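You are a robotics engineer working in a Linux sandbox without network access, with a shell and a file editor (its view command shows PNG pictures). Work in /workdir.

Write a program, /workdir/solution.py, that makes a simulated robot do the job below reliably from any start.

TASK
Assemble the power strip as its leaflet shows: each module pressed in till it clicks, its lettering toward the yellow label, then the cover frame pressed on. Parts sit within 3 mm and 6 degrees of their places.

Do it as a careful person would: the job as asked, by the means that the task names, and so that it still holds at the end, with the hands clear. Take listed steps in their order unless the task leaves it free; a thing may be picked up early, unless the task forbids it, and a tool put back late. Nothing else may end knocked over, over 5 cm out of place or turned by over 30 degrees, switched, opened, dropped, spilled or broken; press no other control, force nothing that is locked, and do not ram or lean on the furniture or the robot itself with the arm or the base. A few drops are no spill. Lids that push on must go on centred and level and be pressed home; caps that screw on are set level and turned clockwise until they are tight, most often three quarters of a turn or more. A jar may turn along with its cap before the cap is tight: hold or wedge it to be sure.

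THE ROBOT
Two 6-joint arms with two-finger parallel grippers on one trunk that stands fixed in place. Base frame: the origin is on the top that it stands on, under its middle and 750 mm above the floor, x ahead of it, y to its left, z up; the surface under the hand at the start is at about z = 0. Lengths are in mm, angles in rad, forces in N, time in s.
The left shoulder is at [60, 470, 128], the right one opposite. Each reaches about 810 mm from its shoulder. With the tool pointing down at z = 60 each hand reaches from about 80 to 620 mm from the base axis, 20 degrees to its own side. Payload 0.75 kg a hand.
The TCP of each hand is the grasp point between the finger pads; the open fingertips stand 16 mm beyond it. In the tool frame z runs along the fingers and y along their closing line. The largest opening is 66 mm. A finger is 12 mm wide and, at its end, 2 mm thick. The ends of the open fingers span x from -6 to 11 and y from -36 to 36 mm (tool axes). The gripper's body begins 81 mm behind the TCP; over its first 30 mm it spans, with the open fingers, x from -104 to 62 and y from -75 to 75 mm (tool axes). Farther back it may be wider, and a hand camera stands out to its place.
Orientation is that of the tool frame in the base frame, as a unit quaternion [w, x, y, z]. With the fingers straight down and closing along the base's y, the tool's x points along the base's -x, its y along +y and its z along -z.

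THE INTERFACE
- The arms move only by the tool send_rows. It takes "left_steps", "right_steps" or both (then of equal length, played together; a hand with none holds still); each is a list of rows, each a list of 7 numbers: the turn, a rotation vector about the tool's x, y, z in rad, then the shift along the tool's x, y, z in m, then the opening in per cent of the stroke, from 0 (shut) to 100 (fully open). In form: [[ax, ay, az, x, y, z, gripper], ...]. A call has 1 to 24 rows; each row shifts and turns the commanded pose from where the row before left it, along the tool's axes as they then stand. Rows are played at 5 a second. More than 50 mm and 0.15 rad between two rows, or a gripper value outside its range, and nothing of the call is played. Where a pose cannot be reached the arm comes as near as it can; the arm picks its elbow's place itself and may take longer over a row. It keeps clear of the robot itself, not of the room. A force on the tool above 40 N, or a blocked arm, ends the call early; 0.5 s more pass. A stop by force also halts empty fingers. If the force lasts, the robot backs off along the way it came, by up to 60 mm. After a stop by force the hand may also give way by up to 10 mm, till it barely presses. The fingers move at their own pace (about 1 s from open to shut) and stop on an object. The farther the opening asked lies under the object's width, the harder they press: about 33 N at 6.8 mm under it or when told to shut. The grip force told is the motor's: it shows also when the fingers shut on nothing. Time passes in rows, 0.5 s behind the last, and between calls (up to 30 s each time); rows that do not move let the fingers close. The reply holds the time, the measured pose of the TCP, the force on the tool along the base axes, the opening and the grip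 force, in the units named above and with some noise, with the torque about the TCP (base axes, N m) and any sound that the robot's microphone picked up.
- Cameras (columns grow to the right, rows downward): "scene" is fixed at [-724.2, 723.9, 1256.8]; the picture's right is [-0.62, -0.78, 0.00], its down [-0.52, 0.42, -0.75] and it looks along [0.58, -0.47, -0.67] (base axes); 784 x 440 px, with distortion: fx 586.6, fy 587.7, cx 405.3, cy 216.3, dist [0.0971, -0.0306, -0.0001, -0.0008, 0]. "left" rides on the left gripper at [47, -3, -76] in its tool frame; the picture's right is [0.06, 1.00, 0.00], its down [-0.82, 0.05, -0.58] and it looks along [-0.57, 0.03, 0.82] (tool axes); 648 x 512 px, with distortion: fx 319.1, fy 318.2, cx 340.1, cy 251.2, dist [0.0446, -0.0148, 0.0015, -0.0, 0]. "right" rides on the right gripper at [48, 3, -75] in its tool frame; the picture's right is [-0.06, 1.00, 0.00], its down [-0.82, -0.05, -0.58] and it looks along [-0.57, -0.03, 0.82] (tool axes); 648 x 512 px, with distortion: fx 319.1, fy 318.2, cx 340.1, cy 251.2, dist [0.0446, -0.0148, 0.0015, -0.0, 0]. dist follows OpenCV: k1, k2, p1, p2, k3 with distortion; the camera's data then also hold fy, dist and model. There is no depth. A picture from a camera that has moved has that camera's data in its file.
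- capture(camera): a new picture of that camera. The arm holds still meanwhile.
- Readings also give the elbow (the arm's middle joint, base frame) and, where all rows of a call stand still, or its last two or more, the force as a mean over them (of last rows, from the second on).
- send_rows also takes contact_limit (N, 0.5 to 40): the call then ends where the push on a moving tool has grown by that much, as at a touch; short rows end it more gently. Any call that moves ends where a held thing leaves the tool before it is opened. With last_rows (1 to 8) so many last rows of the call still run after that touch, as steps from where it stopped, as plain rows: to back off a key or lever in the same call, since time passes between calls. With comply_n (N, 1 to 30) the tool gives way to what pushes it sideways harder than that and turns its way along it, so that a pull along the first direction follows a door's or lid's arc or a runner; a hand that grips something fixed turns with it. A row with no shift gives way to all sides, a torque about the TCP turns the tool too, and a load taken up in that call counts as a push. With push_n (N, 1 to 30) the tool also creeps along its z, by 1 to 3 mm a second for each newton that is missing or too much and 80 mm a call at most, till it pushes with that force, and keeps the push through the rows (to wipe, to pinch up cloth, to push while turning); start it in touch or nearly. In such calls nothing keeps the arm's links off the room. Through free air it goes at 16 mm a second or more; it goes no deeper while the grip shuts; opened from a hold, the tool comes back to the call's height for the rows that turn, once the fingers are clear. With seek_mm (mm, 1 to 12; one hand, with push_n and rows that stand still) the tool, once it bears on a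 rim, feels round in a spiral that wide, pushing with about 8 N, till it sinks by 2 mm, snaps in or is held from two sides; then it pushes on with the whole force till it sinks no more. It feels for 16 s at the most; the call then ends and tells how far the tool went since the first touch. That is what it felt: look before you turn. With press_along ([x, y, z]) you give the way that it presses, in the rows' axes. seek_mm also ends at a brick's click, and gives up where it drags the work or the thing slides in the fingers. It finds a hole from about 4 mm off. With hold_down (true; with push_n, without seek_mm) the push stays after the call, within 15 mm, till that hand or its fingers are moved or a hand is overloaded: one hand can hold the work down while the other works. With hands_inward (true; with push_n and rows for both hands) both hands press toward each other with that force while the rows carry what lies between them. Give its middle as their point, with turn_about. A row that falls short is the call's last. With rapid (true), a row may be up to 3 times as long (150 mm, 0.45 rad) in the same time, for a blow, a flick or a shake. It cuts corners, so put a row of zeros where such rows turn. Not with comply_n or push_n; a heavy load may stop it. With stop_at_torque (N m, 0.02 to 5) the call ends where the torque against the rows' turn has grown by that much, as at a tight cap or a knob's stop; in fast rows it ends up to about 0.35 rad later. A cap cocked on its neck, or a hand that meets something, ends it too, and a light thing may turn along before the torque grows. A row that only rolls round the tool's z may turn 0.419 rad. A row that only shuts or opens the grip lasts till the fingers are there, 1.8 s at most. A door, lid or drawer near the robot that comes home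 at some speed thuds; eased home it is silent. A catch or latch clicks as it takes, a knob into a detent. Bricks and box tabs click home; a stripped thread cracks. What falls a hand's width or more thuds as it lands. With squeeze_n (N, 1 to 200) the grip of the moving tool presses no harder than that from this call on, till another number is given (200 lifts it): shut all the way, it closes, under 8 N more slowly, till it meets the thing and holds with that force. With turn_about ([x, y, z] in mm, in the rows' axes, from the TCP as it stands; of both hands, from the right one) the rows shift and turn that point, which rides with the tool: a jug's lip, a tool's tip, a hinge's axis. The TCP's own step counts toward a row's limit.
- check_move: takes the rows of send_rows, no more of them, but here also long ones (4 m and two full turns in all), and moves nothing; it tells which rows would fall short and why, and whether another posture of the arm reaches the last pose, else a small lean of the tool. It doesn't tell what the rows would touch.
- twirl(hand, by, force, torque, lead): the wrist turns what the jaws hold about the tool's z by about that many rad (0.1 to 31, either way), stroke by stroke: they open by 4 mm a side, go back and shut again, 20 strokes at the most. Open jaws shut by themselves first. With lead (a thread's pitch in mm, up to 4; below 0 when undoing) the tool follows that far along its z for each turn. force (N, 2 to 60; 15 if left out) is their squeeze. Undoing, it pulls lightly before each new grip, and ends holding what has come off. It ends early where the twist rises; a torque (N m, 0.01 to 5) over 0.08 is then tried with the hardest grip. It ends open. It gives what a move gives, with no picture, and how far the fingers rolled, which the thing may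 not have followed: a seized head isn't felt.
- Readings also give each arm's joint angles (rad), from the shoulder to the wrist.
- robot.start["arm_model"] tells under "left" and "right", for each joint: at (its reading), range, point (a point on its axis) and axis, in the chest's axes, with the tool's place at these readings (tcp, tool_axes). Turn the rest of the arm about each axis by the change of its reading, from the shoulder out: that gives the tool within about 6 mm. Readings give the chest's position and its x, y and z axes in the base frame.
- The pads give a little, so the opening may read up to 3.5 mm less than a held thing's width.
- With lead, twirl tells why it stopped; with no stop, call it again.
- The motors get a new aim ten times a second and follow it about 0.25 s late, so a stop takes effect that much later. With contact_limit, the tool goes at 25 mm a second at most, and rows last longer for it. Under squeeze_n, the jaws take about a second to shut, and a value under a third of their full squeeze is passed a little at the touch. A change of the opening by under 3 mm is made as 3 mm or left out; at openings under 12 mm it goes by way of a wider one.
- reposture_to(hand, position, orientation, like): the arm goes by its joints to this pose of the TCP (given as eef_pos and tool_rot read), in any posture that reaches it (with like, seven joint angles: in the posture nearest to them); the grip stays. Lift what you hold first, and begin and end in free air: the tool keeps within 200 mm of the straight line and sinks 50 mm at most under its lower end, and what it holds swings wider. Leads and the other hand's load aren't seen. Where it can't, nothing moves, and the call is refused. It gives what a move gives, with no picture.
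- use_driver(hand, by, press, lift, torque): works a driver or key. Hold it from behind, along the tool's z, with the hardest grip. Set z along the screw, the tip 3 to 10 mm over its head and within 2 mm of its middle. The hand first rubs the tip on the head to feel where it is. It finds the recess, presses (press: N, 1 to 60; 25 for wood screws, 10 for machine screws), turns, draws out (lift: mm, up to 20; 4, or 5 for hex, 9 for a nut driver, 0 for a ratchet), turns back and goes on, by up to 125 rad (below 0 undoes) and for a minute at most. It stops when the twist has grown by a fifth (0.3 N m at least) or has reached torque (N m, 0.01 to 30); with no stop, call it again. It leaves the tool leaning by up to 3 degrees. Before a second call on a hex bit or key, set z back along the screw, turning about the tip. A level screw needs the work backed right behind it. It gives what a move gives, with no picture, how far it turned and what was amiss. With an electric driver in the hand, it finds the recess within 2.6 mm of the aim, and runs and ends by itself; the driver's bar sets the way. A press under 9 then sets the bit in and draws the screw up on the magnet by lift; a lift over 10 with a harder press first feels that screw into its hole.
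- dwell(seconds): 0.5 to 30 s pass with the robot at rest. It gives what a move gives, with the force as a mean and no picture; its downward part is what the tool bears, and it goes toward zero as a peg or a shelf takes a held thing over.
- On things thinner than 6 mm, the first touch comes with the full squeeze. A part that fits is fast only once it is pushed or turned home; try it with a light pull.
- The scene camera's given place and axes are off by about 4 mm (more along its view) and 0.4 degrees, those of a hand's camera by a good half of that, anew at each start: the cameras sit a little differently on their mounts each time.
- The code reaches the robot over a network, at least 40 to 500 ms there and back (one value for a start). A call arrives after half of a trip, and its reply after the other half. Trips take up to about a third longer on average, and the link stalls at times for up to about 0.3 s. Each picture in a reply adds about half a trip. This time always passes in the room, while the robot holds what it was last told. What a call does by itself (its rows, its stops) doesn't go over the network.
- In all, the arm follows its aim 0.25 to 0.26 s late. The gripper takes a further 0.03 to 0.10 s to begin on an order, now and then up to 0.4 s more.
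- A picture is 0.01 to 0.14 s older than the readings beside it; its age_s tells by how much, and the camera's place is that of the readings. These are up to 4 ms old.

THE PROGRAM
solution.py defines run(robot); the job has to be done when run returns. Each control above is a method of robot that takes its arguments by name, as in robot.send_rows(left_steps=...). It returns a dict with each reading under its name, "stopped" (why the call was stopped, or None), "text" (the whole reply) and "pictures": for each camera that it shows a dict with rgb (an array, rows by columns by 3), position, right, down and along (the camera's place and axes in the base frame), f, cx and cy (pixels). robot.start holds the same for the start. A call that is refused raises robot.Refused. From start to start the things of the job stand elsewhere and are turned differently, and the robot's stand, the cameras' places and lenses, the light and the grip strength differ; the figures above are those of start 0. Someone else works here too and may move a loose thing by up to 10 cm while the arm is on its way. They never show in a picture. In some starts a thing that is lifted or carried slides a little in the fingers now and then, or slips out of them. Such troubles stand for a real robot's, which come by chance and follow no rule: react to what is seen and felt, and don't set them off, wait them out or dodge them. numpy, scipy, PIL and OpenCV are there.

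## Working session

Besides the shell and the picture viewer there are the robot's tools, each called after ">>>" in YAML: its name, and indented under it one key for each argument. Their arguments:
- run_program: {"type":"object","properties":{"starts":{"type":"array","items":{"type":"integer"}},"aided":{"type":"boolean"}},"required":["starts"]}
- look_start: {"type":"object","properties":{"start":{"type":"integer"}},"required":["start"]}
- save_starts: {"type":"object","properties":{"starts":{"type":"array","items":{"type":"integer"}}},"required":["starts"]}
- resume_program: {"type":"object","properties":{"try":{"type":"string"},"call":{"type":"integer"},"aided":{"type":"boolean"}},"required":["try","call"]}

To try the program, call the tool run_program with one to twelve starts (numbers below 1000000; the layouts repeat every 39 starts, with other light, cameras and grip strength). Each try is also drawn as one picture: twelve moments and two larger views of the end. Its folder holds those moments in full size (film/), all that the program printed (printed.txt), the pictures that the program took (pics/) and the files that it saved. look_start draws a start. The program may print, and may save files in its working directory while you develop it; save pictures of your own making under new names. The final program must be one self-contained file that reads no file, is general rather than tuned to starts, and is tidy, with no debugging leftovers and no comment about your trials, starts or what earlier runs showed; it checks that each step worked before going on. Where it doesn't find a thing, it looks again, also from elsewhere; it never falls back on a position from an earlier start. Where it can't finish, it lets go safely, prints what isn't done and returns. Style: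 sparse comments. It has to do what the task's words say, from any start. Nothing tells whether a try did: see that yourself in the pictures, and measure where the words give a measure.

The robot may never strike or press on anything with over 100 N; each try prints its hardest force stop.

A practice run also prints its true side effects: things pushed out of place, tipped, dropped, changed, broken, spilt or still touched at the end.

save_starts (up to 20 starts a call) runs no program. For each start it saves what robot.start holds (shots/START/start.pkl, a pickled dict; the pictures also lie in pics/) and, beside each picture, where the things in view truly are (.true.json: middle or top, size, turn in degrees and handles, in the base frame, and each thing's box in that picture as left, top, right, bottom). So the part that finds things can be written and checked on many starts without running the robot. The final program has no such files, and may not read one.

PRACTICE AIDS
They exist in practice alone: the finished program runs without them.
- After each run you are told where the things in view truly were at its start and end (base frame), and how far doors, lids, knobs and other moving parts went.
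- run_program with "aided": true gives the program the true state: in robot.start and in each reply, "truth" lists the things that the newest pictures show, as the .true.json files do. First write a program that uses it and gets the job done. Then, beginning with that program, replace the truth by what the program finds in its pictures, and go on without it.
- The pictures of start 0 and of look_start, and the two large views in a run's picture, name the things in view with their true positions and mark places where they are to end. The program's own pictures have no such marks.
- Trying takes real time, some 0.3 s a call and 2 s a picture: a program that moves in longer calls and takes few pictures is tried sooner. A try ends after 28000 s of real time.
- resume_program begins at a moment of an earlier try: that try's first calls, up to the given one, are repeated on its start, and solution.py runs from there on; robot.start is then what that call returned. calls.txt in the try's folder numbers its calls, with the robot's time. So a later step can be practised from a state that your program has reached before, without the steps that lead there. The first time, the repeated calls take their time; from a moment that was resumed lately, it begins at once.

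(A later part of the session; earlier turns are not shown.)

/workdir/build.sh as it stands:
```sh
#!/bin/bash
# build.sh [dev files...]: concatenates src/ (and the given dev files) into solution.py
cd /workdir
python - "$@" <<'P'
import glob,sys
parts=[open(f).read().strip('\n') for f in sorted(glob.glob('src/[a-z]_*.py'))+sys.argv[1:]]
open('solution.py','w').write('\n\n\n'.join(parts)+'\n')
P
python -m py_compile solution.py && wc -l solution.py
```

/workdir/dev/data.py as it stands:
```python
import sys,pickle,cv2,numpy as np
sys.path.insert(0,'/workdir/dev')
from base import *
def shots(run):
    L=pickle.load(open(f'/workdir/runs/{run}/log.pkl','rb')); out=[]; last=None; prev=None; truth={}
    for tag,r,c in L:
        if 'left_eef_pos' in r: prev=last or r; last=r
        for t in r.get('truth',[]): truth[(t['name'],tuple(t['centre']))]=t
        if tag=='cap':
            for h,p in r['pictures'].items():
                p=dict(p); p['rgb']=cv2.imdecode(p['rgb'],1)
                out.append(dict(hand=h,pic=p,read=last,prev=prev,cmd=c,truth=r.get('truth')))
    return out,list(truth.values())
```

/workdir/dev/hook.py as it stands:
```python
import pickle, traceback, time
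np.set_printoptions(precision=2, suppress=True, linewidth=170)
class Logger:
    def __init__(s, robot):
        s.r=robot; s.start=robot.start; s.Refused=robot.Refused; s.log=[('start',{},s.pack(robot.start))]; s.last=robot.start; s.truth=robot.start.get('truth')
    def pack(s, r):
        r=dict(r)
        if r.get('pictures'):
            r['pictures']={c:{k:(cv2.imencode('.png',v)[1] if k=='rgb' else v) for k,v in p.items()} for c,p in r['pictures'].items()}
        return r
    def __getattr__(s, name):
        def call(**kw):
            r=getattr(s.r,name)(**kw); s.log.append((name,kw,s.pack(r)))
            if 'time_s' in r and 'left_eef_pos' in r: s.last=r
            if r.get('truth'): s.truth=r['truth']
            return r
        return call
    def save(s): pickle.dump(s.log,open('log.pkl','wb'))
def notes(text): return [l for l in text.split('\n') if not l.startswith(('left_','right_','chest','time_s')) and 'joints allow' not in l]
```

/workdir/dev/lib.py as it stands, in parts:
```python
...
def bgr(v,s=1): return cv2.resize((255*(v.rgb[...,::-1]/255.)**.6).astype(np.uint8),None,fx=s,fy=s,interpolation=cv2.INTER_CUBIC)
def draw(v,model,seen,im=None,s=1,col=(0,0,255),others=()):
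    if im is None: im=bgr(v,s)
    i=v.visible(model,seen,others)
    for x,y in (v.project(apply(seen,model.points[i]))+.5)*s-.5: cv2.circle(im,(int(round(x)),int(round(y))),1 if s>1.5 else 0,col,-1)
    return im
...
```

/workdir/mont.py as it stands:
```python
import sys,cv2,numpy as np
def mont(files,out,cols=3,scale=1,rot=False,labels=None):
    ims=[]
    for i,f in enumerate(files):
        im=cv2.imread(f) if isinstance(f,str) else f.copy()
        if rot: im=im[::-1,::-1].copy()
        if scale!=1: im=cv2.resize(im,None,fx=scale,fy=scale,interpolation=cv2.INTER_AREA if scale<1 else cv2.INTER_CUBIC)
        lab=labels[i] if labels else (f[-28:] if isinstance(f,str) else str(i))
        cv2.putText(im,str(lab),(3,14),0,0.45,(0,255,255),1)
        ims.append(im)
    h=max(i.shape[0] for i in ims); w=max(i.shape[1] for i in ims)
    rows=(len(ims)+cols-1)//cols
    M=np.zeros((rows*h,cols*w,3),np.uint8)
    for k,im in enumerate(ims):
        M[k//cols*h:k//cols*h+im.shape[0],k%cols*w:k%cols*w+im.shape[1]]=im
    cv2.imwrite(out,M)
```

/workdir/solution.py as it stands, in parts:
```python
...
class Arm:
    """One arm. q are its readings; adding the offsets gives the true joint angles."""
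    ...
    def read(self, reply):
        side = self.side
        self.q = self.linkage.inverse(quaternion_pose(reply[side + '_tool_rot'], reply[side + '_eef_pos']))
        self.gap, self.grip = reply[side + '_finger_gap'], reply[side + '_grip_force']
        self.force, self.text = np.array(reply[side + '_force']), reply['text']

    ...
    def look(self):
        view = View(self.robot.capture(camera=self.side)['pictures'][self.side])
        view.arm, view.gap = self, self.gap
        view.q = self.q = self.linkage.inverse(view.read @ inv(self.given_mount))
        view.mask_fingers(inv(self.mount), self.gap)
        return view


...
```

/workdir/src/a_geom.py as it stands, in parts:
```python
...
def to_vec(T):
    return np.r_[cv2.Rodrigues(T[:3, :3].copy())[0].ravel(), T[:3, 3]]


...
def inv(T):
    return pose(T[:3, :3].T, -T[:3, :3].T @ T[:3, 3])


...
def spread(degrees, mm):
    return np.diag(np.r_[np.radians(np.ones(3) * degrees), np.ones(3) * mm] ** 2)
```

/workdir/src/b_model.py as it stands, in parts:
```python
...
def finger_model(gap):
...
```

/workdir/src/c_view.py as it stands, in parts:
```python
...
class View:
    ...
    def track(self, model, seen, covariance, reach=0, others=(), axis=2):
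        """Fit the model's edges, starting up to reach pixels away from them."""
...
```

>>> run_program:
  starts: [0,1,3,5,8,11,13,15,22,25,26,27]
  aided: true

```text
start 0: the program ran to its end; ended at 58 s after 26 calls; force stops 0; side effects: none; picture: runs/008_start0/film.png
truly, at the start (base frame, mm): strip housing middle [139.0, -113.0, 15.0], turned -5.0 degrees; white socket module middle [237.0, 94.0, 13.0], turned 100.0 degrees; white socket module middle [245.0, -213.0, 13.0], turned -148.0 degrees; orange charger module middle [358.0, -285.0, 13.0], turned -88.0 degrees; white socket module middle [146.0, 132.0, 13.0], turned -102.0 degrees; blue data module middle [432.0, -206.0, 11.0], turned 90.0 degrees; blue data module middle [149.0, -3.0, 11.0], turned 10.0 degrees; cover frame middle [346.0, -51.0, 6.0], turned -99.0 degrees; power strip leaflet middle [529.0, 83.0, 133.0], turned -86.0 degrees
truly, at the end (base frame, mm): strip housing middle [139.0, -113.0, 15.0], turned -5.0 degrees; white socket module middle [237.0, 94.0, 13.0], turned 100.0 degrees; white socket module middle [245.0, -213.0, 13.0], turned -148.0 degrees; orange charger module middle [358.0, -285.0, 13.0], turned -88.0 degrees; white socket module middle [146.0, 132.0, 13.0], turned -102.0 degrees; blue data module middle [432.0, -206.0, 11.0], turned 90.0 degrees; blue data module middle [149.0, -3.0, 11.0], turned 10.0 degrees; cover frame middle [346.0, -51.0, 6.0], turned -99.0 degrees; tea towel middle [446.0, 465.0, 3.0], its own corners [[320.0, 565.0, 1.0], [319.0, 559.0, 3.0], [327.0, 560.0, 4.0], [330.0, 563.0, 7.0]], 26% lying open
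57.6

start 1: the program ran to its end; ended at 50 s after 27 calls; force stops 0; side effects: none; picture: runs/008_start1/film.png
truly, at the start (base frame, mm): strip housing middle [248.0, -54.0, 15.0], turned -86.0 degrees; white socket module middle [142.0, 327.0, 13.0], turned -6.0 degrees; white socket module middle [487.0, -341.0, 13.0], turned 144.0 degrees; orange charger module middle [206.0, -415.0, 13.0], turned 167.0 degrees; white socket module middle [146.0, 39.0, 13.0], turned -80.0 degrees; blue data module middle [171.0, -184.0, 11.0], turned -42.0 degrees; blue data module middle [292.0, 266.0, 11.0], turned 6.0 degrees; cover frame middle [345.0, -31.0, 6.0], turned -92.0 degrees; power strip leaflet middle [526.0, -21.0, 133.0], turned -88.0 degrees
truly, at the end (base frame, mm): strip housing middle [248.0, -54.0, 15.0], turned -86.0 degrees; white socket module middle [142.0, 327.0, 13.0], turned -6.0 degrees; white socket module middle [487.0, -341.0, 13.0], turned 144.0 degrees; orange charger module middle [206.0, -415.0, 13.0], turned 167.0 degrees; white socket module middle [146.0, 39.0, 13.0], turned -80.0 degrees; blue data module middle [171.0, -184.0, 11.0], turned -42.0 degrees; blue data module middle [292.0, 266.0, 11.0], turned 6.0 degrees; cover frame middle [345.0, -31.0, 6.0], turned -92.0 degrees; tea towel middle [446.0, 465.0, 3.0], its own corners [[320.0, 565.0, 1.0], [319.0, 559.0, 3.0], [327.0, 560.0, 4.0], [330.0, 563.0, 7.0]], 26% lying open
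50.2

start 3: the program ran to its end; ended at 51 s after 26 calls; force stops 0; side effects: none; picture: runs/008_start3/film.png
truly, at the start (base frame, mm): strip housing middle [91.0, 110.0, 15.0], turned 7.0 degrees; white socket module middle [181.0, 254.0, 13.0], turned 136.0 degrees; white socket module middle [-4.0, -203.0, 13.0], turned 140.0 degrees; orange charger module middle [340.0, -192.0, 13.0], turned -159.0 degrees; white socket module middle [13.0, 280.0, 13.0], turned 45.0 degrees; blue data module middle [96.0, -129.0, 11.0], turned -60.0 degrees; blue data module middle [199.0, -146.0, 11.0], turned 16.0 degrees; cover frame middle [267.0, -35.0, 6.0], turned -90.0 degrees; power strip leaflet middle [429.0, 100.0, 133.0], turned -90.0 degrees; tea towel middle [346.0, 465.0, 3.0], its own corners [[220.0, 565.0, 1.0], [219.0, 559.0, 3.0], [227.0, 560.0, 4.0], [230.0, 563.0, 7.0]], 26% lying open
truly, at the end (base frame, mm): strip housing middle [91.0, 110.0, 15.0], turned 7.0 degrees; white socket module middle [181.0, 254.0, 13.0], turned 136.0 degrees; white socket module middle [-4.0, -203.0, 13.0], turned 140.0 degrees; orange charger module middle [340.0, -192.0, 13.0], turned -159.0 degrees; white socket module middle [13.0, 280.0, 13.0], turned 45.0 degrees; blue data module middle [96.0, -129.0, 11.0], turned -60.0 degrees; blue data module middle [199.0, -146.0, 11.0], turned 16.0 degrees; cover frame middle [267.0, -35.0, 6.0], turned -90.0 degrees; tea towel middle [346.0, 465.0, 3.0], its own corners [[220.0, 565.0, 1.0], [219.0, 559.0, 3.0], [227.0, 560.0, 4.0], [230.0, 563.0, 7.0]], 26% lying open; power strip leaflet middle [429.0, 100.0, 133.0], turned -90.0 degrees
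50.9

start 5: the program ran to its end; ended at 59 s after 27 calls; force stops 0; side effects: none; picture: runs/008_start5/film.png
truly, at the start (base frame, mm): strip housing middle [202.0, 23.0, 15.0], turned 69.0 degrees; white socket module middle [300.0, 366.0, 13.0], turned 0.0 degrees; white socket module middle [142.0, -256.0, 13.0], turned -78.0 degrees; orange charger module middle [-26.0, -175.0, 13.0], turned -172.0 degrees; white socket module middle [141.0, 254.0, 13.0], turned 39.0 degrees; blue data module middle [232.0, -161.0, 11.0], turned 140.0 degrees; blue data module middle [249.0, 237.0, 11.0], turned 39.0 degrees; cover frame middle [322.0, 2.0, 6.0], turned -90.0 degrees; tea towel middle [396.0, 515.0, 3.0], its own corners [[270.0, 615.0, 1.0], [269.0, 609.0, 3.0], [277.0, 610.0, 4.0], [280.0, 613.0, 7.0]], 26% lying open; power strip leaflet middle [479.0, 122.0, 133.0], turned -86.0 degrees; used paper cup middle [716.0, -76.0, 46.0], turned -111.0 degrees; used paper cup middle [719.0, -186.0, 46.0], turned -90.0 degrees
truly, at the end (base frame, mm): strip housing middle [202.0, 23.0, 15.0], turned 69.0 degrees; white socket module middle [300.0, 366.0, 13.0], turned 0.0 degrees; white socket module middle [142.0, -256.0, 13.0], turned -78.0 degrees; orange charger module middle [-26.0, -175.0, 13.0], turned -172.0 degrees; white socket module middle [141.0, 254.0, 13.0], turned 39.0 degrees; blue data module middle [232.0, -161.0, 11.0], turned 140.0 degrees; blue data module middle [249.0, 237.0, 11.0], turned 39.0 degrees; cover frame middle [322.0, 2.0, 6.0], turned -90.0 degrees; tea towel middle [396.0, 515.0, 3.0], its own corners [[270.0, 615.0, 1.0], [269.0, 609.0, 3.0], [277.0, 610.0, 4.0], [280.0, 613.0, 7.0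]], 26% lying open; power strip leaflet middle [479.0, 122.0, 133.0], turned -86.0 degrees
58.1

start 8: the program ran to its end; ended at 52 s after 27 calls; force stops 0; side effects: none; picture: runs/008_start8/film.png
truly, at the start (base frame, mm): strip housing middle [231.0, -97.0, 15.0], turned -86.0 degrees; white socket module middle [119.0, -171.0, 13.0], turned 8.0 degrees; white socket module middle [120.0, -9.0, 13.0], turned -40.0 degrees; orange charger module middle [316.0, -321.0, 13.0], turned 176.0 degrees; white socket module middle [253.0, 145.0, 13.0], turned 179.0 degrees; blue data module middle [178.0, -323.0, 11.0], turned 1.0 degrees; blue data module middle [164.0, 146.0, 11.0], turned -150.0 degrees; cover frame middle [320.0, -80.0, 6.0], turned -90.0 degrees; power strip leaflet middle [467.0, 66.0, 133.0], turned -90.0 degrees; tea towel middle [396.0, 415.0, 3.0], its own corners [[270.0, 515.0, 1.0], [269.0, 509.0, 3.0], [277.0, 510.0, 4.0], [280.0, 513.0, 7.0]], 26% lying open; used paper cup middle [716.0, -176.0, 46.0], turned -111.0 degrees
truly, at the end (base frame, mm): strip housing middle [231.0, -97.0, 15.0], turned -86.0 degrees; white socket module middle [119.0, -171.0, 13.0], turned 8.0 degrees; white socket module middle [120.0, -9.0, 13.0], turned -40.0 degrees; orange charger module middle [316.0, -321.0, 13.0], turned 176.0 degrees; white socket module middle [253.0, 145.0, 13.0], turned 179.0 degrees; blue data module middle [178.0, -323.0, 11.0], turned 1.0 degrees; blue data module middle [164.0, 146.0, 11.0], turned -150.0 degrees; cover frame middle [320.0, -80.0, 6.0], turned -90.0 degrees; tea towel middle [396.0, 415.0, 3.0], its own corners [[270.0, 515.0, 1.0], [269.0, 509.0, 3.0], [277.0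, 510.0, 4.0], [280.0, 513.0, 7.0]], 26% lying open; power strip leaflet middle [467.0, 66.0, 133.0], turned -90.0 degrees
51.6

start 11: the program ran to its end; ended at 56 s after 27 calls; force stops 0; side effects: none; picture: runs/008_start11/film.png
truly, at the start (base frame, mm): strip housing middle [163.0, -233.0, 15.0], turned 170.0 degrees; white socket module middle [192.0, 143.0, 13.0], turned 130.0 degrees; white socket module middle [266.0, -344.0, 13.0], turned -104.0 degrees; orange charger module middle [130.0, -45.0, 13.0], turned 4.0 degrees; white socket module middle [290.0, 276.0, 13.0], turned -134.0 degrees; blue data module middle [450.0, -275.0, 11.0], turned -180.0 degrees; blue data module middle [355.0, 191.0, 11.0], turned 105.0 degrees; cover frame middle [280.0, 5.0, 6.0], turned -89.0 degrees; power strip leaflet middle [529.0, 76.0, 133.0], turned -87.0 degrees
truly, at the end (base frame, mm): strip housing middle [163.0, -233.0, 15.0], turned 170.0 degrees; white socket module middle [192.0, 143.0, 13.0], turned 130.0 degrees; white socket module middle [266.0, -344.0, 13.0], turned -104.0 degrees; orange charger module middle [130.0, -45.0, 13.0], turned 4.0 degrees; white socket module middle [290.0, 276.0, 13.0], turned -134.0 degrees; blue data module middle [450.0, -275.0, 11.0], turned -180.0 degrees; blue data module middle [355.0, 191.0, 11.0], turned 105.0 degrees; cover frame middle [280.0, 5.0, 6.0], turned -89.0 degrees; tea towel middle [446.0, 465.0, 3.0], its own corners [[319.0, 565.0, 1.0], [319.0, 559.0, 3.0], [327.0, 560.0, 4.0], [330.0, 563.0, 7.0]], 26% lying open
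55.6

start 13: the program ran to its end; ended at 49 s after 27 calls; force stops 0; side effects: none; picture: runs/008_start13/film.png
truly, at the start (base frame, mm): strip housing middle [200.0, -48.0, 15.0], turned 54.0 degrees; white socket module middle [349.0, 333.0, 13.0], turned -172.0 degrees; white socket module middle [326.0, -215.0, 13.0], turned -6.0 degrees; orange charger module middle [411.0, -320.0, 13.0], turned 30.0 degrees; white socket module middle [266.0, 243.0, 13.0], turned -176.0 degrees; blue data module middle [209.0, -235.0, 11.0], turned 129.0 degrees; blue data module middle [111.0, 155.0, 11.0], turned 121.0 degrees; cover frame middle [356.0, -13.0, 6.0], turned -90.0 degrees; power strip leaflet middle [523.0, 66.0, 133.0], turned -92.0 degrees; tea towel middle [446.0, 465.0, 3.0], its own corners [[320.0, 565.0, 1.0], [319.0, 559.0, 3.0], [327.0, 560.0, 4.0], [330.0, 563.0, 7.0]], 26% lying open
truly, at the end (base frame, mm): strip housing middle [200.0, -48.0, 15.0], turned 54.0 degrees; white socket module middle [349.0, 333.0, 13.0], turned -172.0 degrees; white socket module middle [326.0, -215.0, 13.0], turned -6.0 degrees; orange charger module middle [411.0, -320.0, 13.0], turned 30.0 degrees; white socket module middle [266.0, 243.0, 13.0], turned -176.0 degrees; blue data module middle [209.0, -235.0, 11.0], turned 129.0 degrees; blue data module middle [111.0, 155.0, 11.0], turned 121.0 degrees; cover frame middle [356.0, -13.0, 6.0], turned -90.0 degrees; tea towel middle [446.0, 465.0, 3.0], its own corners [[320.0, 565.0, 1.0], [319.0, 559.0, 3.0], [327.0, 560.0, 4.0], [330.0, 563.0, 7.0]], 26% lying open
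49.0

start 15: the program ran to its end; ended at 45 s after 25 calls; force stops 0; side effects: none; picture: runs/008_start15/film.png
truly, at the start (base frame, mm): strip housing middle [190.0, -165.0, 15.0], turned -75.0 degrees; white socket module middle [222.0, 86.0, 13.0], turned 12.0 degrees; white socket module middle [222.0, -437.0, 13.0], turned -142.0 degrees; orange charger module middle [364.0, -295.0, 13.0], turned -149.0 degrees; white socket module middle [153.0, 126.0, 13.0], turned -105.0 degrees; blue data module middle [33.0, -86.0, 11.0], turned 118.0 degrees; blue data module middle [214.0, 165.0, 11.0], turned -6.0 degrees; cover frame middle [334.0, -78.0, 6.0], turned -91.0 degrees; power strip leaflet middle [483.0, 42.0, 133.0], turned -89.0 degrees
truly, at the end (base frame, mm): strip housing middle [190.0, -165.0, 15.0], turned -75.0 degrees; white socket module middle [222.0, 86.0, 13.0], turned 12.0 degrees; white socket module middle [222.0, -437.0, 13.0], turned -142.0 degrees; orange charger module middle [364.0, -295.0, 13.0], turned -149.0 degrees; white socket module middle [153.0, 126.0, 13.0], turned -105.0 degrees; blue data module middle [33.0, -86.0, 11.0], turned 118.0 degrees; blue data module middle [214.0, 165.0, 11.0], turned -6.0 degrees; cover frame middle [334.0, -78.0, 6.0], turned -91.0 degrees; tea towel middle [396.0, 415.0, 3.0], its own corners [[269.0, 515.0, 1.0], [269.0, 509.0, 3.0], [277.0, 510.0, 4.0], [280.0, 513.0, 7.0]], 26% lying open
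45.3

start 22: the program ran to its end; ended at 50 s after 27 calls; force stops 0; side effects: none; picture: runs/008_start22/film.png
truly, at the start (base frame, mm): strip housing middle [273.0, 83.0, 15.0], turned -81.0 degrees; white socket module middle [237.0, 316.0, 13.0], turned -125.0 degrees; white socket module middle [194.0, -128.0, 13.0], turned 1.0 degrees; orange charger module middle [270.0, -109.0, 13.0], turned 146.0 degrees; white socket module middle [366.0, 118.0, 13.0], turned -21.0 degrees; blue data module middle [253.0, -193.0, 11.0], turned -6.0 degrees; blue data module middle [102.0, 124.0, 11.0], turned 148.0 degrees; cover frame middle [480.0, -168.0, 6.0], turned 118.0 degrees; power strip leaflet middle [529.0, 200.0, 133.0], turned -90.0 degrees; tea towel middle [446.0, 565.0, 3.0], its own corners [[320.0, 665.0, 1.0], [319.0, 659.0, 3.0], [327.0, 660.0, 4.0], [330.0, 663.0, 7.0]], 26% lying open
truly, at the end (base frame, mm): strip housing middle [273.0, 83.0, 15.0], turned -81.0 degrees; white socket module middle [237.0, 316.0, 13.0], turned -125.0 degrees; white socket module middle [194.0, -128.0, 13.0], turned 1.0 degrees; orange charger module middle [270.0, -109.0, 13.0], turned 146.0 degrees; white socket module middle [366.0, 118.0, 13.0], turned -21.0 degrees; blue data module middle [253.0, -193.0, 11.0], turned -6.0 degrees; blue data module middle [102.0, 124.0, 11.0], turned 148.0 degrees; cover frame middle [480.0, -168.0, 6.0], turned 118.0 degrees; power strip leaflet middle [529.0, 200.0, 133.0], turned -90.0 degrees; tea towel middle [446.0, 565.0, 3.0], its own corners [[320.0, 665.0, 1.0], [319.0, 659.0, 3.0], [327.0, 660.0, 4.0], [330.0, 663.0, 7.0]], 26% lying open
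50.1

start 25: the program ran to its end; ended at 47 s after 26 calls; force stops 0; side effects: none; picture: runs/008_start25/film.png
truly, at the start (base frame, mm): strip housing middle [229.0, 10.0, 15.0], turned -91.0 degrees; white socket module middle [194.0, 254.0, 13.0], turned -61.0 degrees; white socket module middle [467.0, -120.0, 13.0], turned 8.0 degrees; orange charger module middle [21.0, -95.0, 13.0], turned 79.0 degrees; white socket module middle [298.0, 184.0, 13.0], turned 73.0 degrees; blue data module middle [355.0, -267.0, 11.0], turned -41.0 degrees; blue data module middle [137.0, 59.0, 11.0], turned -99.0 degrees; cover frame middle [315.0, 6.0, 6.0], turned -93.0 degrees; power strip leaflet middle [479.0, 150.0, 133.0], turned -90.0 degrees; used paper cup middle [716.0, -76.0, 46.0], turned -111.0 degrees; used paper cup middle [719.0, -186.0, 46.0], turned -90.0 degrees; tea towel middle [396.0, 515.0, 3.0], its own corners [[270.0, 615.0, 1.0], [269.0, 609.0, 3.0], [277.0, 610.0, 4.0], [280.0, 613.0, 7.0]], 26% lying open
truly, at the end (base frame, mm): strip housing middle [229.0, 10.0, 15.0], turned -91.0 degrees; white socket module middle [194.0, 254.0, 13.0], turned -61.0 degrees; white socket module middle [467.0, -120.0, 13.0], turned 8.0 degrees; orange charger module middle [21.0, -95.0, 13.0], turned 79.0 degrees; white socket module middle [298.0, 184.0, 13.0], turned 73.0 degrees; blue data module middle [355.0, -267.0, 11.0], turned -41.0 degrees; blue data module middle [137.0, 59.0, 11.0], turned -99.0 degrees; cover frame middle [315.0, 6.0, 6.0], turned -93.0 degrees; tea towel middle [396.0, 515.0, 3.0], its own corners [[270.0, 615.0, 1.0], [269.0, 609.0, 3.0], [277.0, 610.0, 4.0], [280.0, 613.0, 7.0]],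 26% lying open; power strip leaflet middle [479.0, 150.0, 133.0], turned -90.0 degrees
47.1

start 26: the program ran to its end; ended at 62 s after 27 calls; force stops 0; side effects: none; picture: runs/008_start26/film.png
truly, at the start (base frame, mm): strip housing middle [233.0, 215.0, 15.0], turned 76.0 degrees; white socket module middle [65.0, -69.0, 13.0], turned -6.0 degrees; white socket module middle [202.0, -25.0, 13.0], turned 56.0 degrees; orange charger module middle [199.0, -128.0, 13.0], turned 23.0 degrees; white socket module middle [82.0, 280.0, 13.0], turned 27.0 degrees; blue data module middle [146.0, -270.0, 11.0], turned 172.0 degrees; blue data module middle [127.0, -87.0, 11.0], turned 90.0 degrees; cover frame middle [335.0, -62.0, 6.0], turned -90.0 degrees; tea towel middle [396.0, 465.0, 3.0], its own corners [[269.0, 565.0, 1.0], [269.0, 559.0, 3.0], [277.0, 560.0, 4.0], [280.0, 563.0, 7.0]], 26% lying open; pinched used paper cup middle [729.0, -357.0, 46.0], turned -90.0 degrees; power strip leaflet middle [479.0, 100.0, 133.0], turned -90.0 degrees; used paper cup middle [719.0, -236.0, 46.0], turned -90.0 degrees
truly, at the end (base frame, mm): strip housing middle [233.0, 215.0, 15.0], turned 76.0 degrees; white socket module middle [65.0, -69.0, 13.0], turned -6.0 degrees; white socket module middle [202.0, -25.0, 13.0], turned 56.0 degrees; orange charger module middle [199.0, -128.0, 13.0], turned 23.0 degrees; white socket module middle [82.0, 280.0, 13.0], turned 27.0 degrees; blue data module middle [146.0, -270.0, 11.0], turned 172.0 degrees; blue data module middle [127.0, -87.0, 11.0], turned 90.0 degrees; cover frame middle [335.0, -62.0, 6.0], turned -90.0 degrees; tea towel middle [396.0, 465.0, 3.0], its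 own corners [[269.0, 565.0, 1.0], [269.0, 559.0, 3.0], [277.0, 560.0, 4.0], [280.0, 563.0, 7.0]], 26% lying open; power strip leaflet middle [479.0, 100.0, 133.0], turned -90.0 degrees
60.9

start 27: the program ran to its end; ended at 50 s after 27 calls; force stops 0; side effects: none; picture: runs/008_start27/film.png
truly, at the start (base frame, mm): strip housing middle [44.0, 209.0, 15.0], turned -66.0 degrees; white socket module middle [202.0, 22.0, 13.0], turned 77.0 degrees; white socket module middle [82.0, -87.0, 13.0], turned -42.0 degrees; orange charger module middle [190.0, -88.0, 13.0], turned 149.0 degrees; white socket module middle [197.0, 397.0, 13.0], turned -14.0 degrees; blue data module middle [95.0, -15.0, 11.0], turned -139.0 degrees; blue data module middle [164.0, 105.0, 11.0], turned -132.0 degrees; cover frame middle [282.0, 55.0, 6.0], turned -94.0 degrees; power strip leaflet middle [462.0, 231.0, 133.0], turned -90.0 degrees; tea towel middle [396.0, 615.0, 3.0], its own corners [[269.0, 715.0, 1.0], [269.0, 709.0, 3.0], [277.0, 710.0, 4.0], [280.0, 713.0, 7.0]], 26% lying open; pinched used paper cup middle [729.0, -207.0, 46.0], turned -90.0 degrees
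truly, at the end (base frame, mm): strip housing middle [44.0, 209.0, 15.0], turned -66.0 degrees; white socket module middle [202.0, 22.0, 13.0], turned 77.0 degrees; white socket module middle [82.0, -87.0, 13.0], turned -42.0 degrees; orange charger module middle [190.0, -88.0, 13.0], turned 149.0 degrees; white socket module middle [197.0, 397.0, 13.0], turned -14.0 degrees; blue data module middle [95.0, -15.0, 11.0], turned -139.0 degrees; blue data module middle [164.0, 105.0, 11.0], turned -132.0 degrees; cover frame middle [282.0, 55.0, 6.0], turned -94.0 degrees; power strip leaflet middle [462.0, 231.0, 133.0], turned -90.0 degrees; tea towel middle [396.0, 615.0, 3.0], its own corners [[269.0, 715.0, 1.0], [269.0, 709.0, 3.0], [277.0, 710.0, 4.0], [280.0, 713.0, 7.0]], 26% lying open
49.6
```

```bash
cd /workdir
cat >> dev/lib.py <<'E'
def unpack(r):
    r=dict(r)
    if r.get('pictures'): r['pictures']={c:{k:(cv2.imdecode(v,1) if k=='rgb' else v) for k,v in p.items()} for c,p in r['pictures'].items()}
    return r
def load(run): return pickle.load(open(f'/workdir/runs/{run}/log.pkl','rb'))
def views(run):
    "arms and the hand views of a logged run"
    L=load(run)
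    class R: start=unpack(L[0][2])
    arms={s:Arm(R,s) for s in ('left','right')}; V=[]
    for i,(n,kw,r) in enumerate(L):
        if 'left_eef_pos' in r:
            for a in arms.values(): a.read(r)
        if n=='capture' and kw['camera']!='scene':
            R.capture=staticmethod(lambda camera: unpack(r)); v=arms[kw['camera']].look(); v.call=i; v.truth=r.get('truth'); V.append(v)
    return list(arms.values()),V
RUNS8=[f'008_start{s}' for s in (0,1,3,5,8,11,13,15,22,25,26,27)]
E
cat > dev/t14.py <<'E'
from lib import *
arms,V=views(sys.argv[1])
mont([bgr(v) for v in V],'/workdir/v/a.png',cols=4,scale=0.66)
E
cd dev; python t14.py 008_start22
```

```text
(no output)
```

View /workdir/v/a.png

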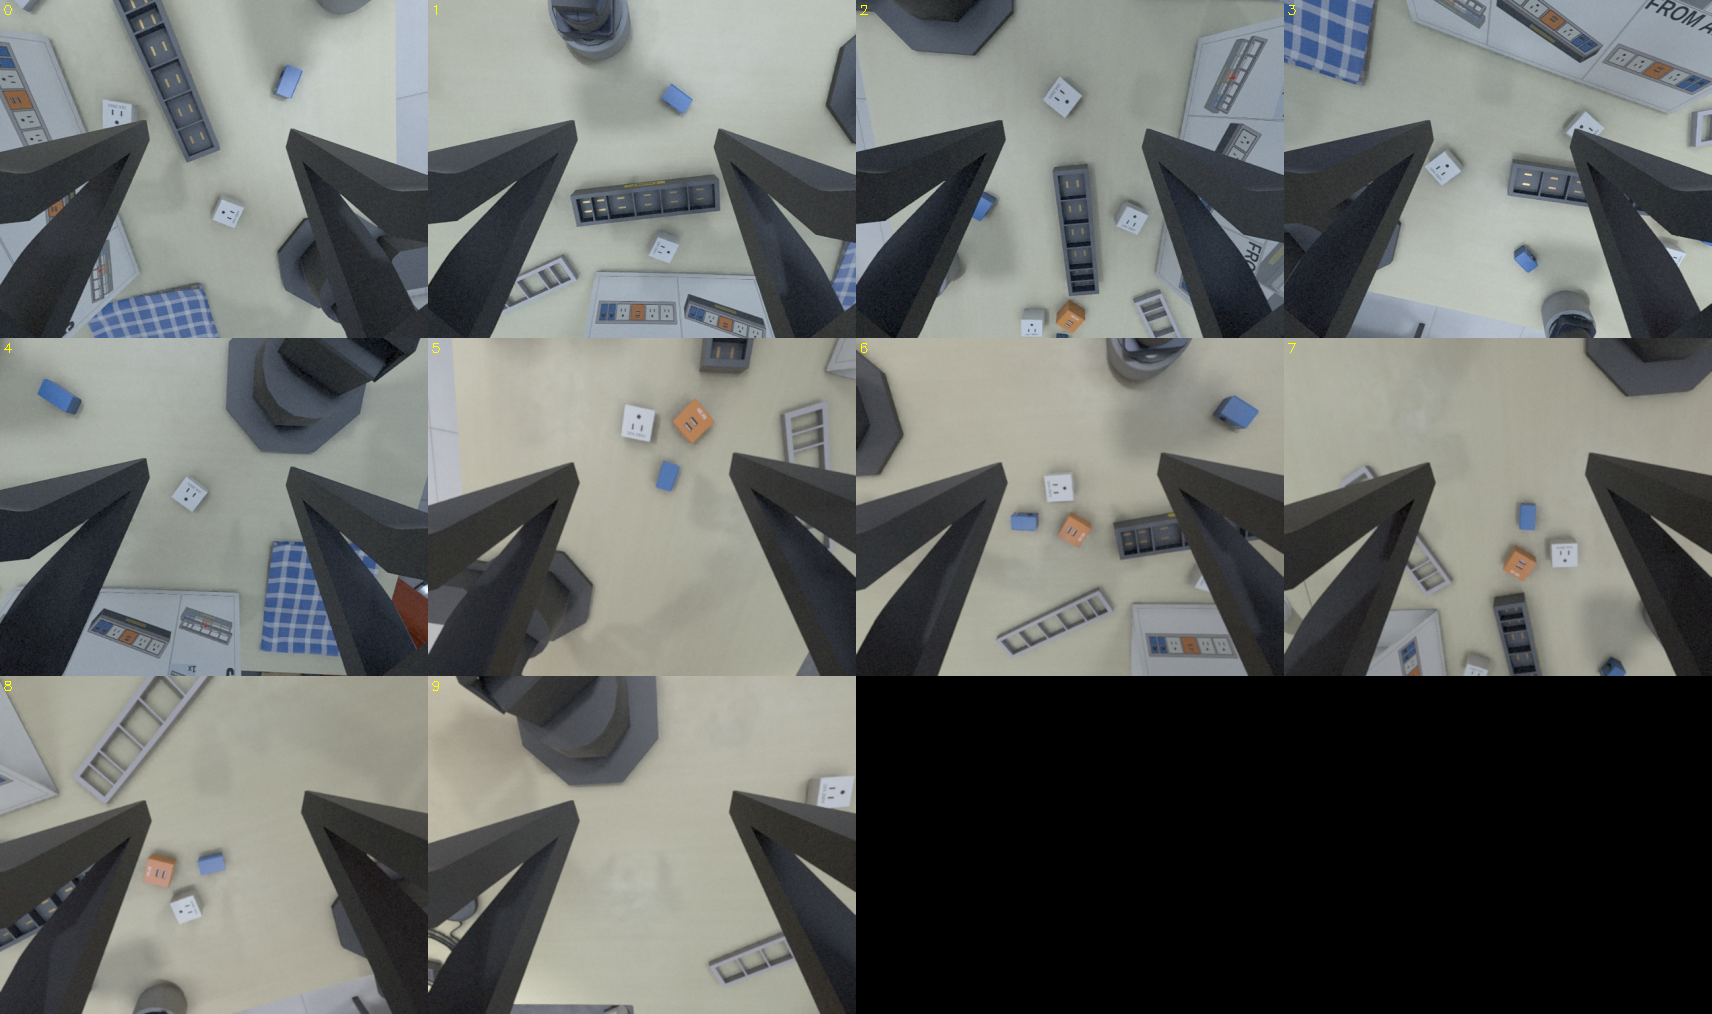

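```bash
cd /workdir; cat > dev/t15.py <<'E'
from lib import *
def tones(v):
    log=np.log(cv2.GaussianBlur(v.rgb.astype(np.float32),(0,0),1.2)+8)
    f=np.dstack([log.mean(2),log[...,2]-log[...,:2].mean(2),log[...,0]-log[...,1]])
    s=f[::4,::4][v.mask[::4,::4]==0]
    s=s[s[:,0]>np.percentile(s[:,0],75)-0.5]
    s=s[abs(s[:,1]-np.percentile(s[:,1],25))<0.04]
    t=np.median(s,0)
    return f-t,t
ims=[]
for run in RUNS8:
    arms,V=views(run)
    for v in (V[1],):
        f,t=tones(v); print(run,t,v.noise.round(4))
        ims.append(np.hstack([bgr(v),cv2.applyColorMap(np.clip(f[...,1]*600+60,0,255).astype(np.uint8),cv2.COLORMAP_TURBO)]))
mont(ims,'/workdir/v/a.png',cols=3,scale=0.48)
E
cd dev; python t15.py
```

```text
008_start0 [ 4.79 -0.21  0.07] 0.0064
008_start1 [ 5.01 -0.19  0.02] 0.0026
008_start3 [ 4.89 -0.2   0.03] 0.0055
008_start5 [ 5.04 -0.1  -0.02] 0.0053
008_start8 [ 4.94 -0.14  0.03] 0.0053
008_start11 [ 4.9  -0.15  0.  ] 0.0023
008_start13 [ 4.98 -0.15  0.  ] 0.0022
008_start15 [ 4.99 -0.11 -0.01] 0.0061
008_start22 [ 5.   -0.05 -0.05] 0.005
008_start25 [ 5.21 -0.27  0.06] 0.0024
008_start26 [ 5.04 -0.12  0.  ] 0.0027
008_start27 [ 4.98 -0.26  0.05] 0.006
```

View /workdir/v/a.png

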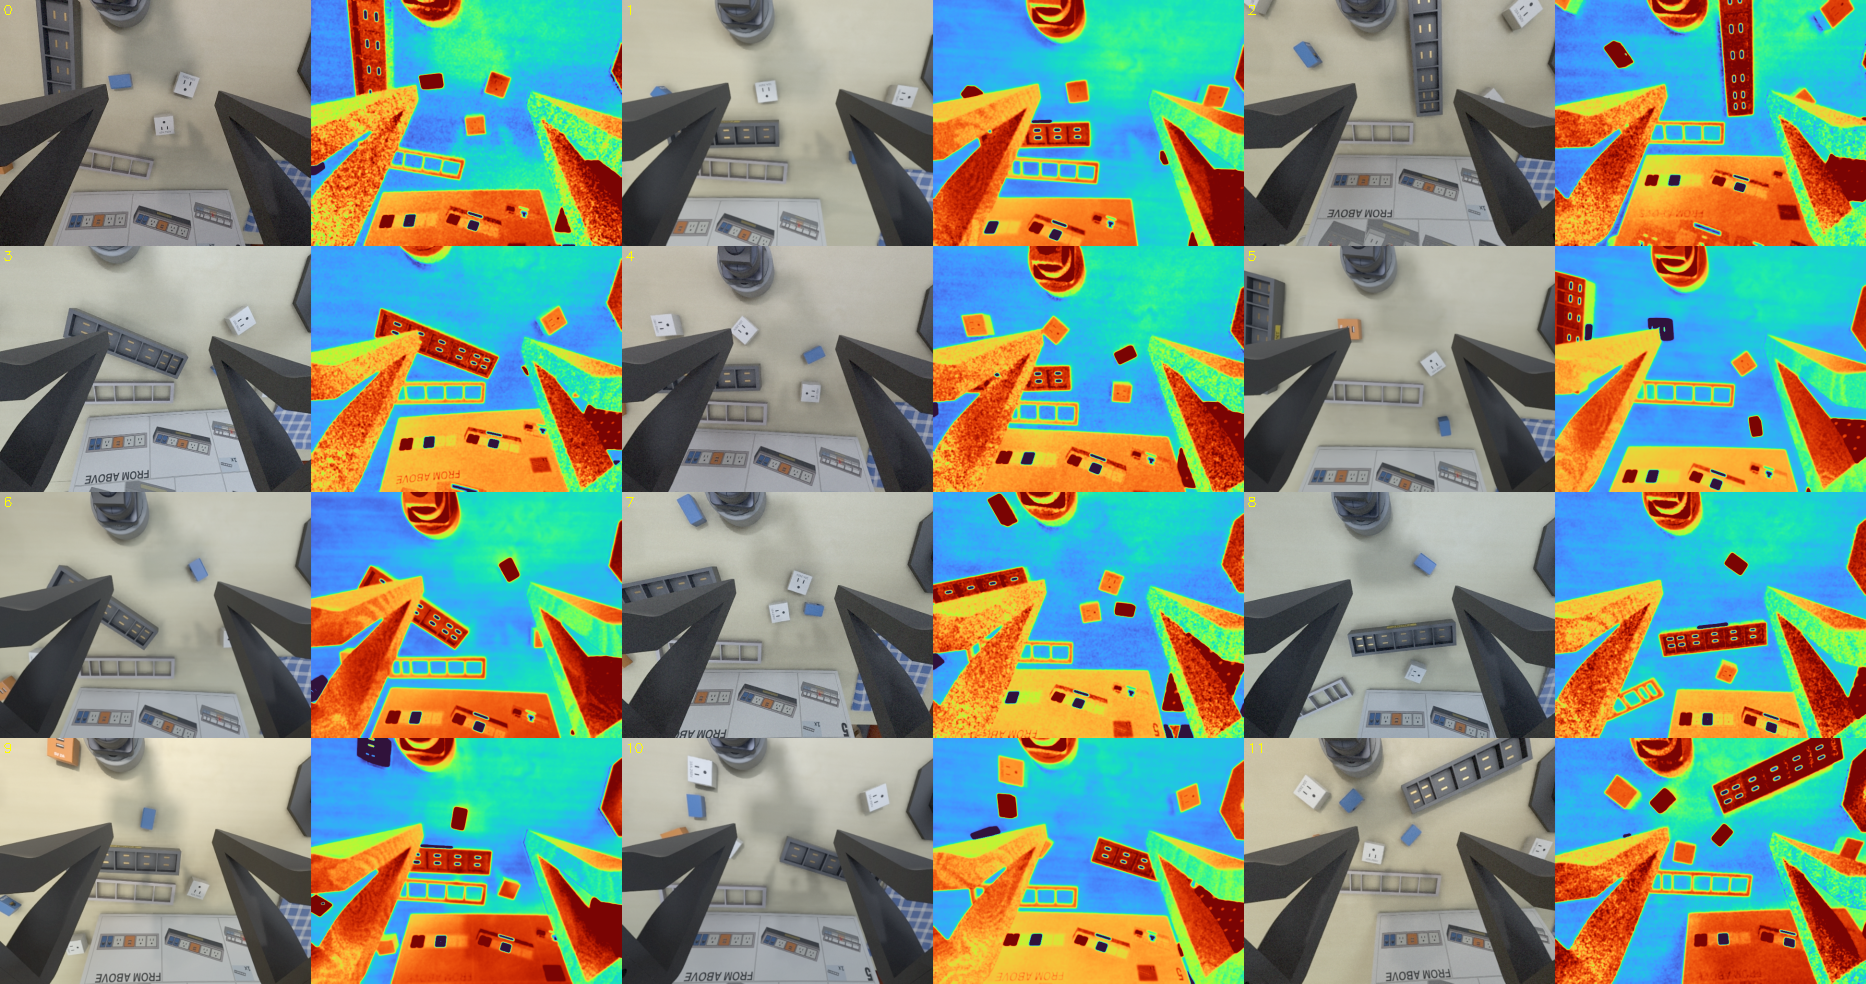

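```bash
cd /workdir; cat > dev/t16.py <<'E'
from lib import *
import time
ims=[]
for run in RUNS8:
    arms,V=views(run)
    for a in arms:
        E=[];Q=[]
        for v in V:
            if v.arm is not a: continue
            v.mask[:]=0; m=finger_model(v.gap)
            f=v.track(m,inv(a.given_mount),spread(0.3,3),reach=26)
            E.append(to_vec(inv(f.seen)@inv(a.given_mount))*[57.3,57.3,57.3,1,1,1]); Q.append(f.quality)
        ims.append(draw(v,m,f.seen)[120:400])
        print(run[9:],a.side[0],np.median(E,0),np.std(E,0),np.array(Q))
mont(ims[:9],'/workdir/v/a.png',cols=3,scale=1)
E
cd dev; python t16.py
```

```text
0 l [ 0.03 -0.06  0.31 -1.31  2.61  3.47] [0.05 0.02 0.18 0.44 0.45 1.41] [0.7  0.65 0.71 0.69 0.69]
0 r [-0.06  0.05  0.32 -0.8   0.1  -4.99] [0.05 0.03 0.02 0.02 0.02 0.06] [0.97 0.99 0.99 0.99 0.97]
1 l [-0.16 -0.1   0.27 -3.35  2.44  1.92] [0.03 0.05 0.39 0.42 1.18 1.34] [0.69 0.72 0.69 0.7  0.67]
1 r [ 0.06  0.13  0.3  -0.89 -0.99  1.83] [0.02 0.01 0.01 0.   0.   0.02] [0.96 0.99 1.   0.98 1.  ]
3 l [-0.27 -0.11  0.08  0.68 -0.36 -3.22] [0.03 0.02 0.02 0.   0.01 0.01] [0.93 1.   0.96 1.   0.99]
3 r [ 0.11  0.02  0.23 -0.93 -0.64  1.44] [0.01 0.01 0.01 0.   0.   0.01] [0.95 0.95 0.99 0.99 0.99]
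5 l [-0.32  0.06 -0.06 -1.7   2.04 -0.38] [0.02 0.02 0.01 0.01 0.   0.01] [0.93 0.92 0.98 0.98 0.92]
5 r [ 0.11 -0.06  0.04 -0.87 -1.46  1.33] [0.02 0.01 0.01 0.01 0.02 0.05] [0.93 1.   1.   0.99 1.  ]
8 l [-0.01 -0.08 -0.15 -0.44  0.21  2.09] [0.02 0.02 0.01 0.01 0.01 0.02] [0.93 0.98 0.96 0.98 0.9 ]
8 r [-0.06  0.3  -0.22 -0.98 -0.63  1.04] [0.07 0.03 0.41 0.47 1.13 1.46] [0.68 0.7  0.7  0.73 0.7 ]
11 l [ 0.07 -0.06 -0.04 -3.51  3.62 -0.21] [0.02 0.02 0.01 0.   0.01 0.02] [0.94 0.97 0.99 0.99 0.99]
11 r [-0.06  0.02  0.07  2.63 -0.67  3.47] [0.18 0.05 0.62 1.77 1.56 2.83] [0.66 0.56 0.79 0.9  0.74]
13 l [ 0.1  -0.25  0.04 -0.12 -1.24  0.79] [0.02 0.02 0.01 0.01 0.01 0.02] [0.93 0.96 0.96 0.99 0.98]
13 r [ 0.09  0.1  -0.04 -3.02  0.61 -1.84] [0.03 0.02 0.01 0.01 0.01 0.02] [0.99 0.99 0.98 0.99 0.91]
15 l [-0.1  -0.07 -0.03  2.09  0.86 -0.33] [0.01 0.02 0.01 0.   0.01 0.02] [0.93 0.94 1.   0.99 0.92]
15 r [ 0.3  -0.11 -0.04 -0.27 -1.91  2.31] [0.04 0.03 0.01 0.01 0.01 0.03] [0.96 0.98 0.99 0.99 0.92]
22 l [-0.12  0.13 -0.09  0.29  3.5   1.23] [0.02 0.01 0.01 0.   0.01 0.01] [0.93 1.   0.99 0.99 1.  ]
22 r [-0.06  0.04  0.45 -2.92  0.7   6.35] [0.04 0.03 0.36 0.29 1.02 0.91] [0.68 0.69 0.7  0.68 0.69]
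25 l [-0.25 -0.12 -0.17 -0.6   0.01 -0.42] [0.03 0.03 0.01 0.   0.01 0.02] [0.9  0.99 0.99 0.98 0.97]
25 r [-0.02  0.13 -0.14  2.48  0.23 -0.74] [0.03 0.02 0.03 0.01 0.03 0.07] [0.95 1.   1.   0.98 0.98]
26 l [-0.03  0.01 -0.28  0.88  0.4  -2.51] [0.03 0.03 0.01 0.01 0.02 0.06] [0.93 0.96 0.99 0.98 0.86]
26 r [ 0.21  0.06  0.03 -0.29 -1.89  2.97] [0.03 0.02 0.01 0.   0.01 0.03] [0.98 1.   0.98 0.98 1.  ]
27 l [-0.57 -0.06 -0.04  1.93 -2.74 -0.48] [0.03 0.02 0.02 0.01 0.01 0.03] [0.89 1.   0.96 0.99 1.  ]
27 r [-0.04  0.15  0.16  3.18 -0.69  0.61] [0.03 0.01 0.02 0.   0.01 0.02] [0.95 1.   0.98 0.99 1.  ]
```

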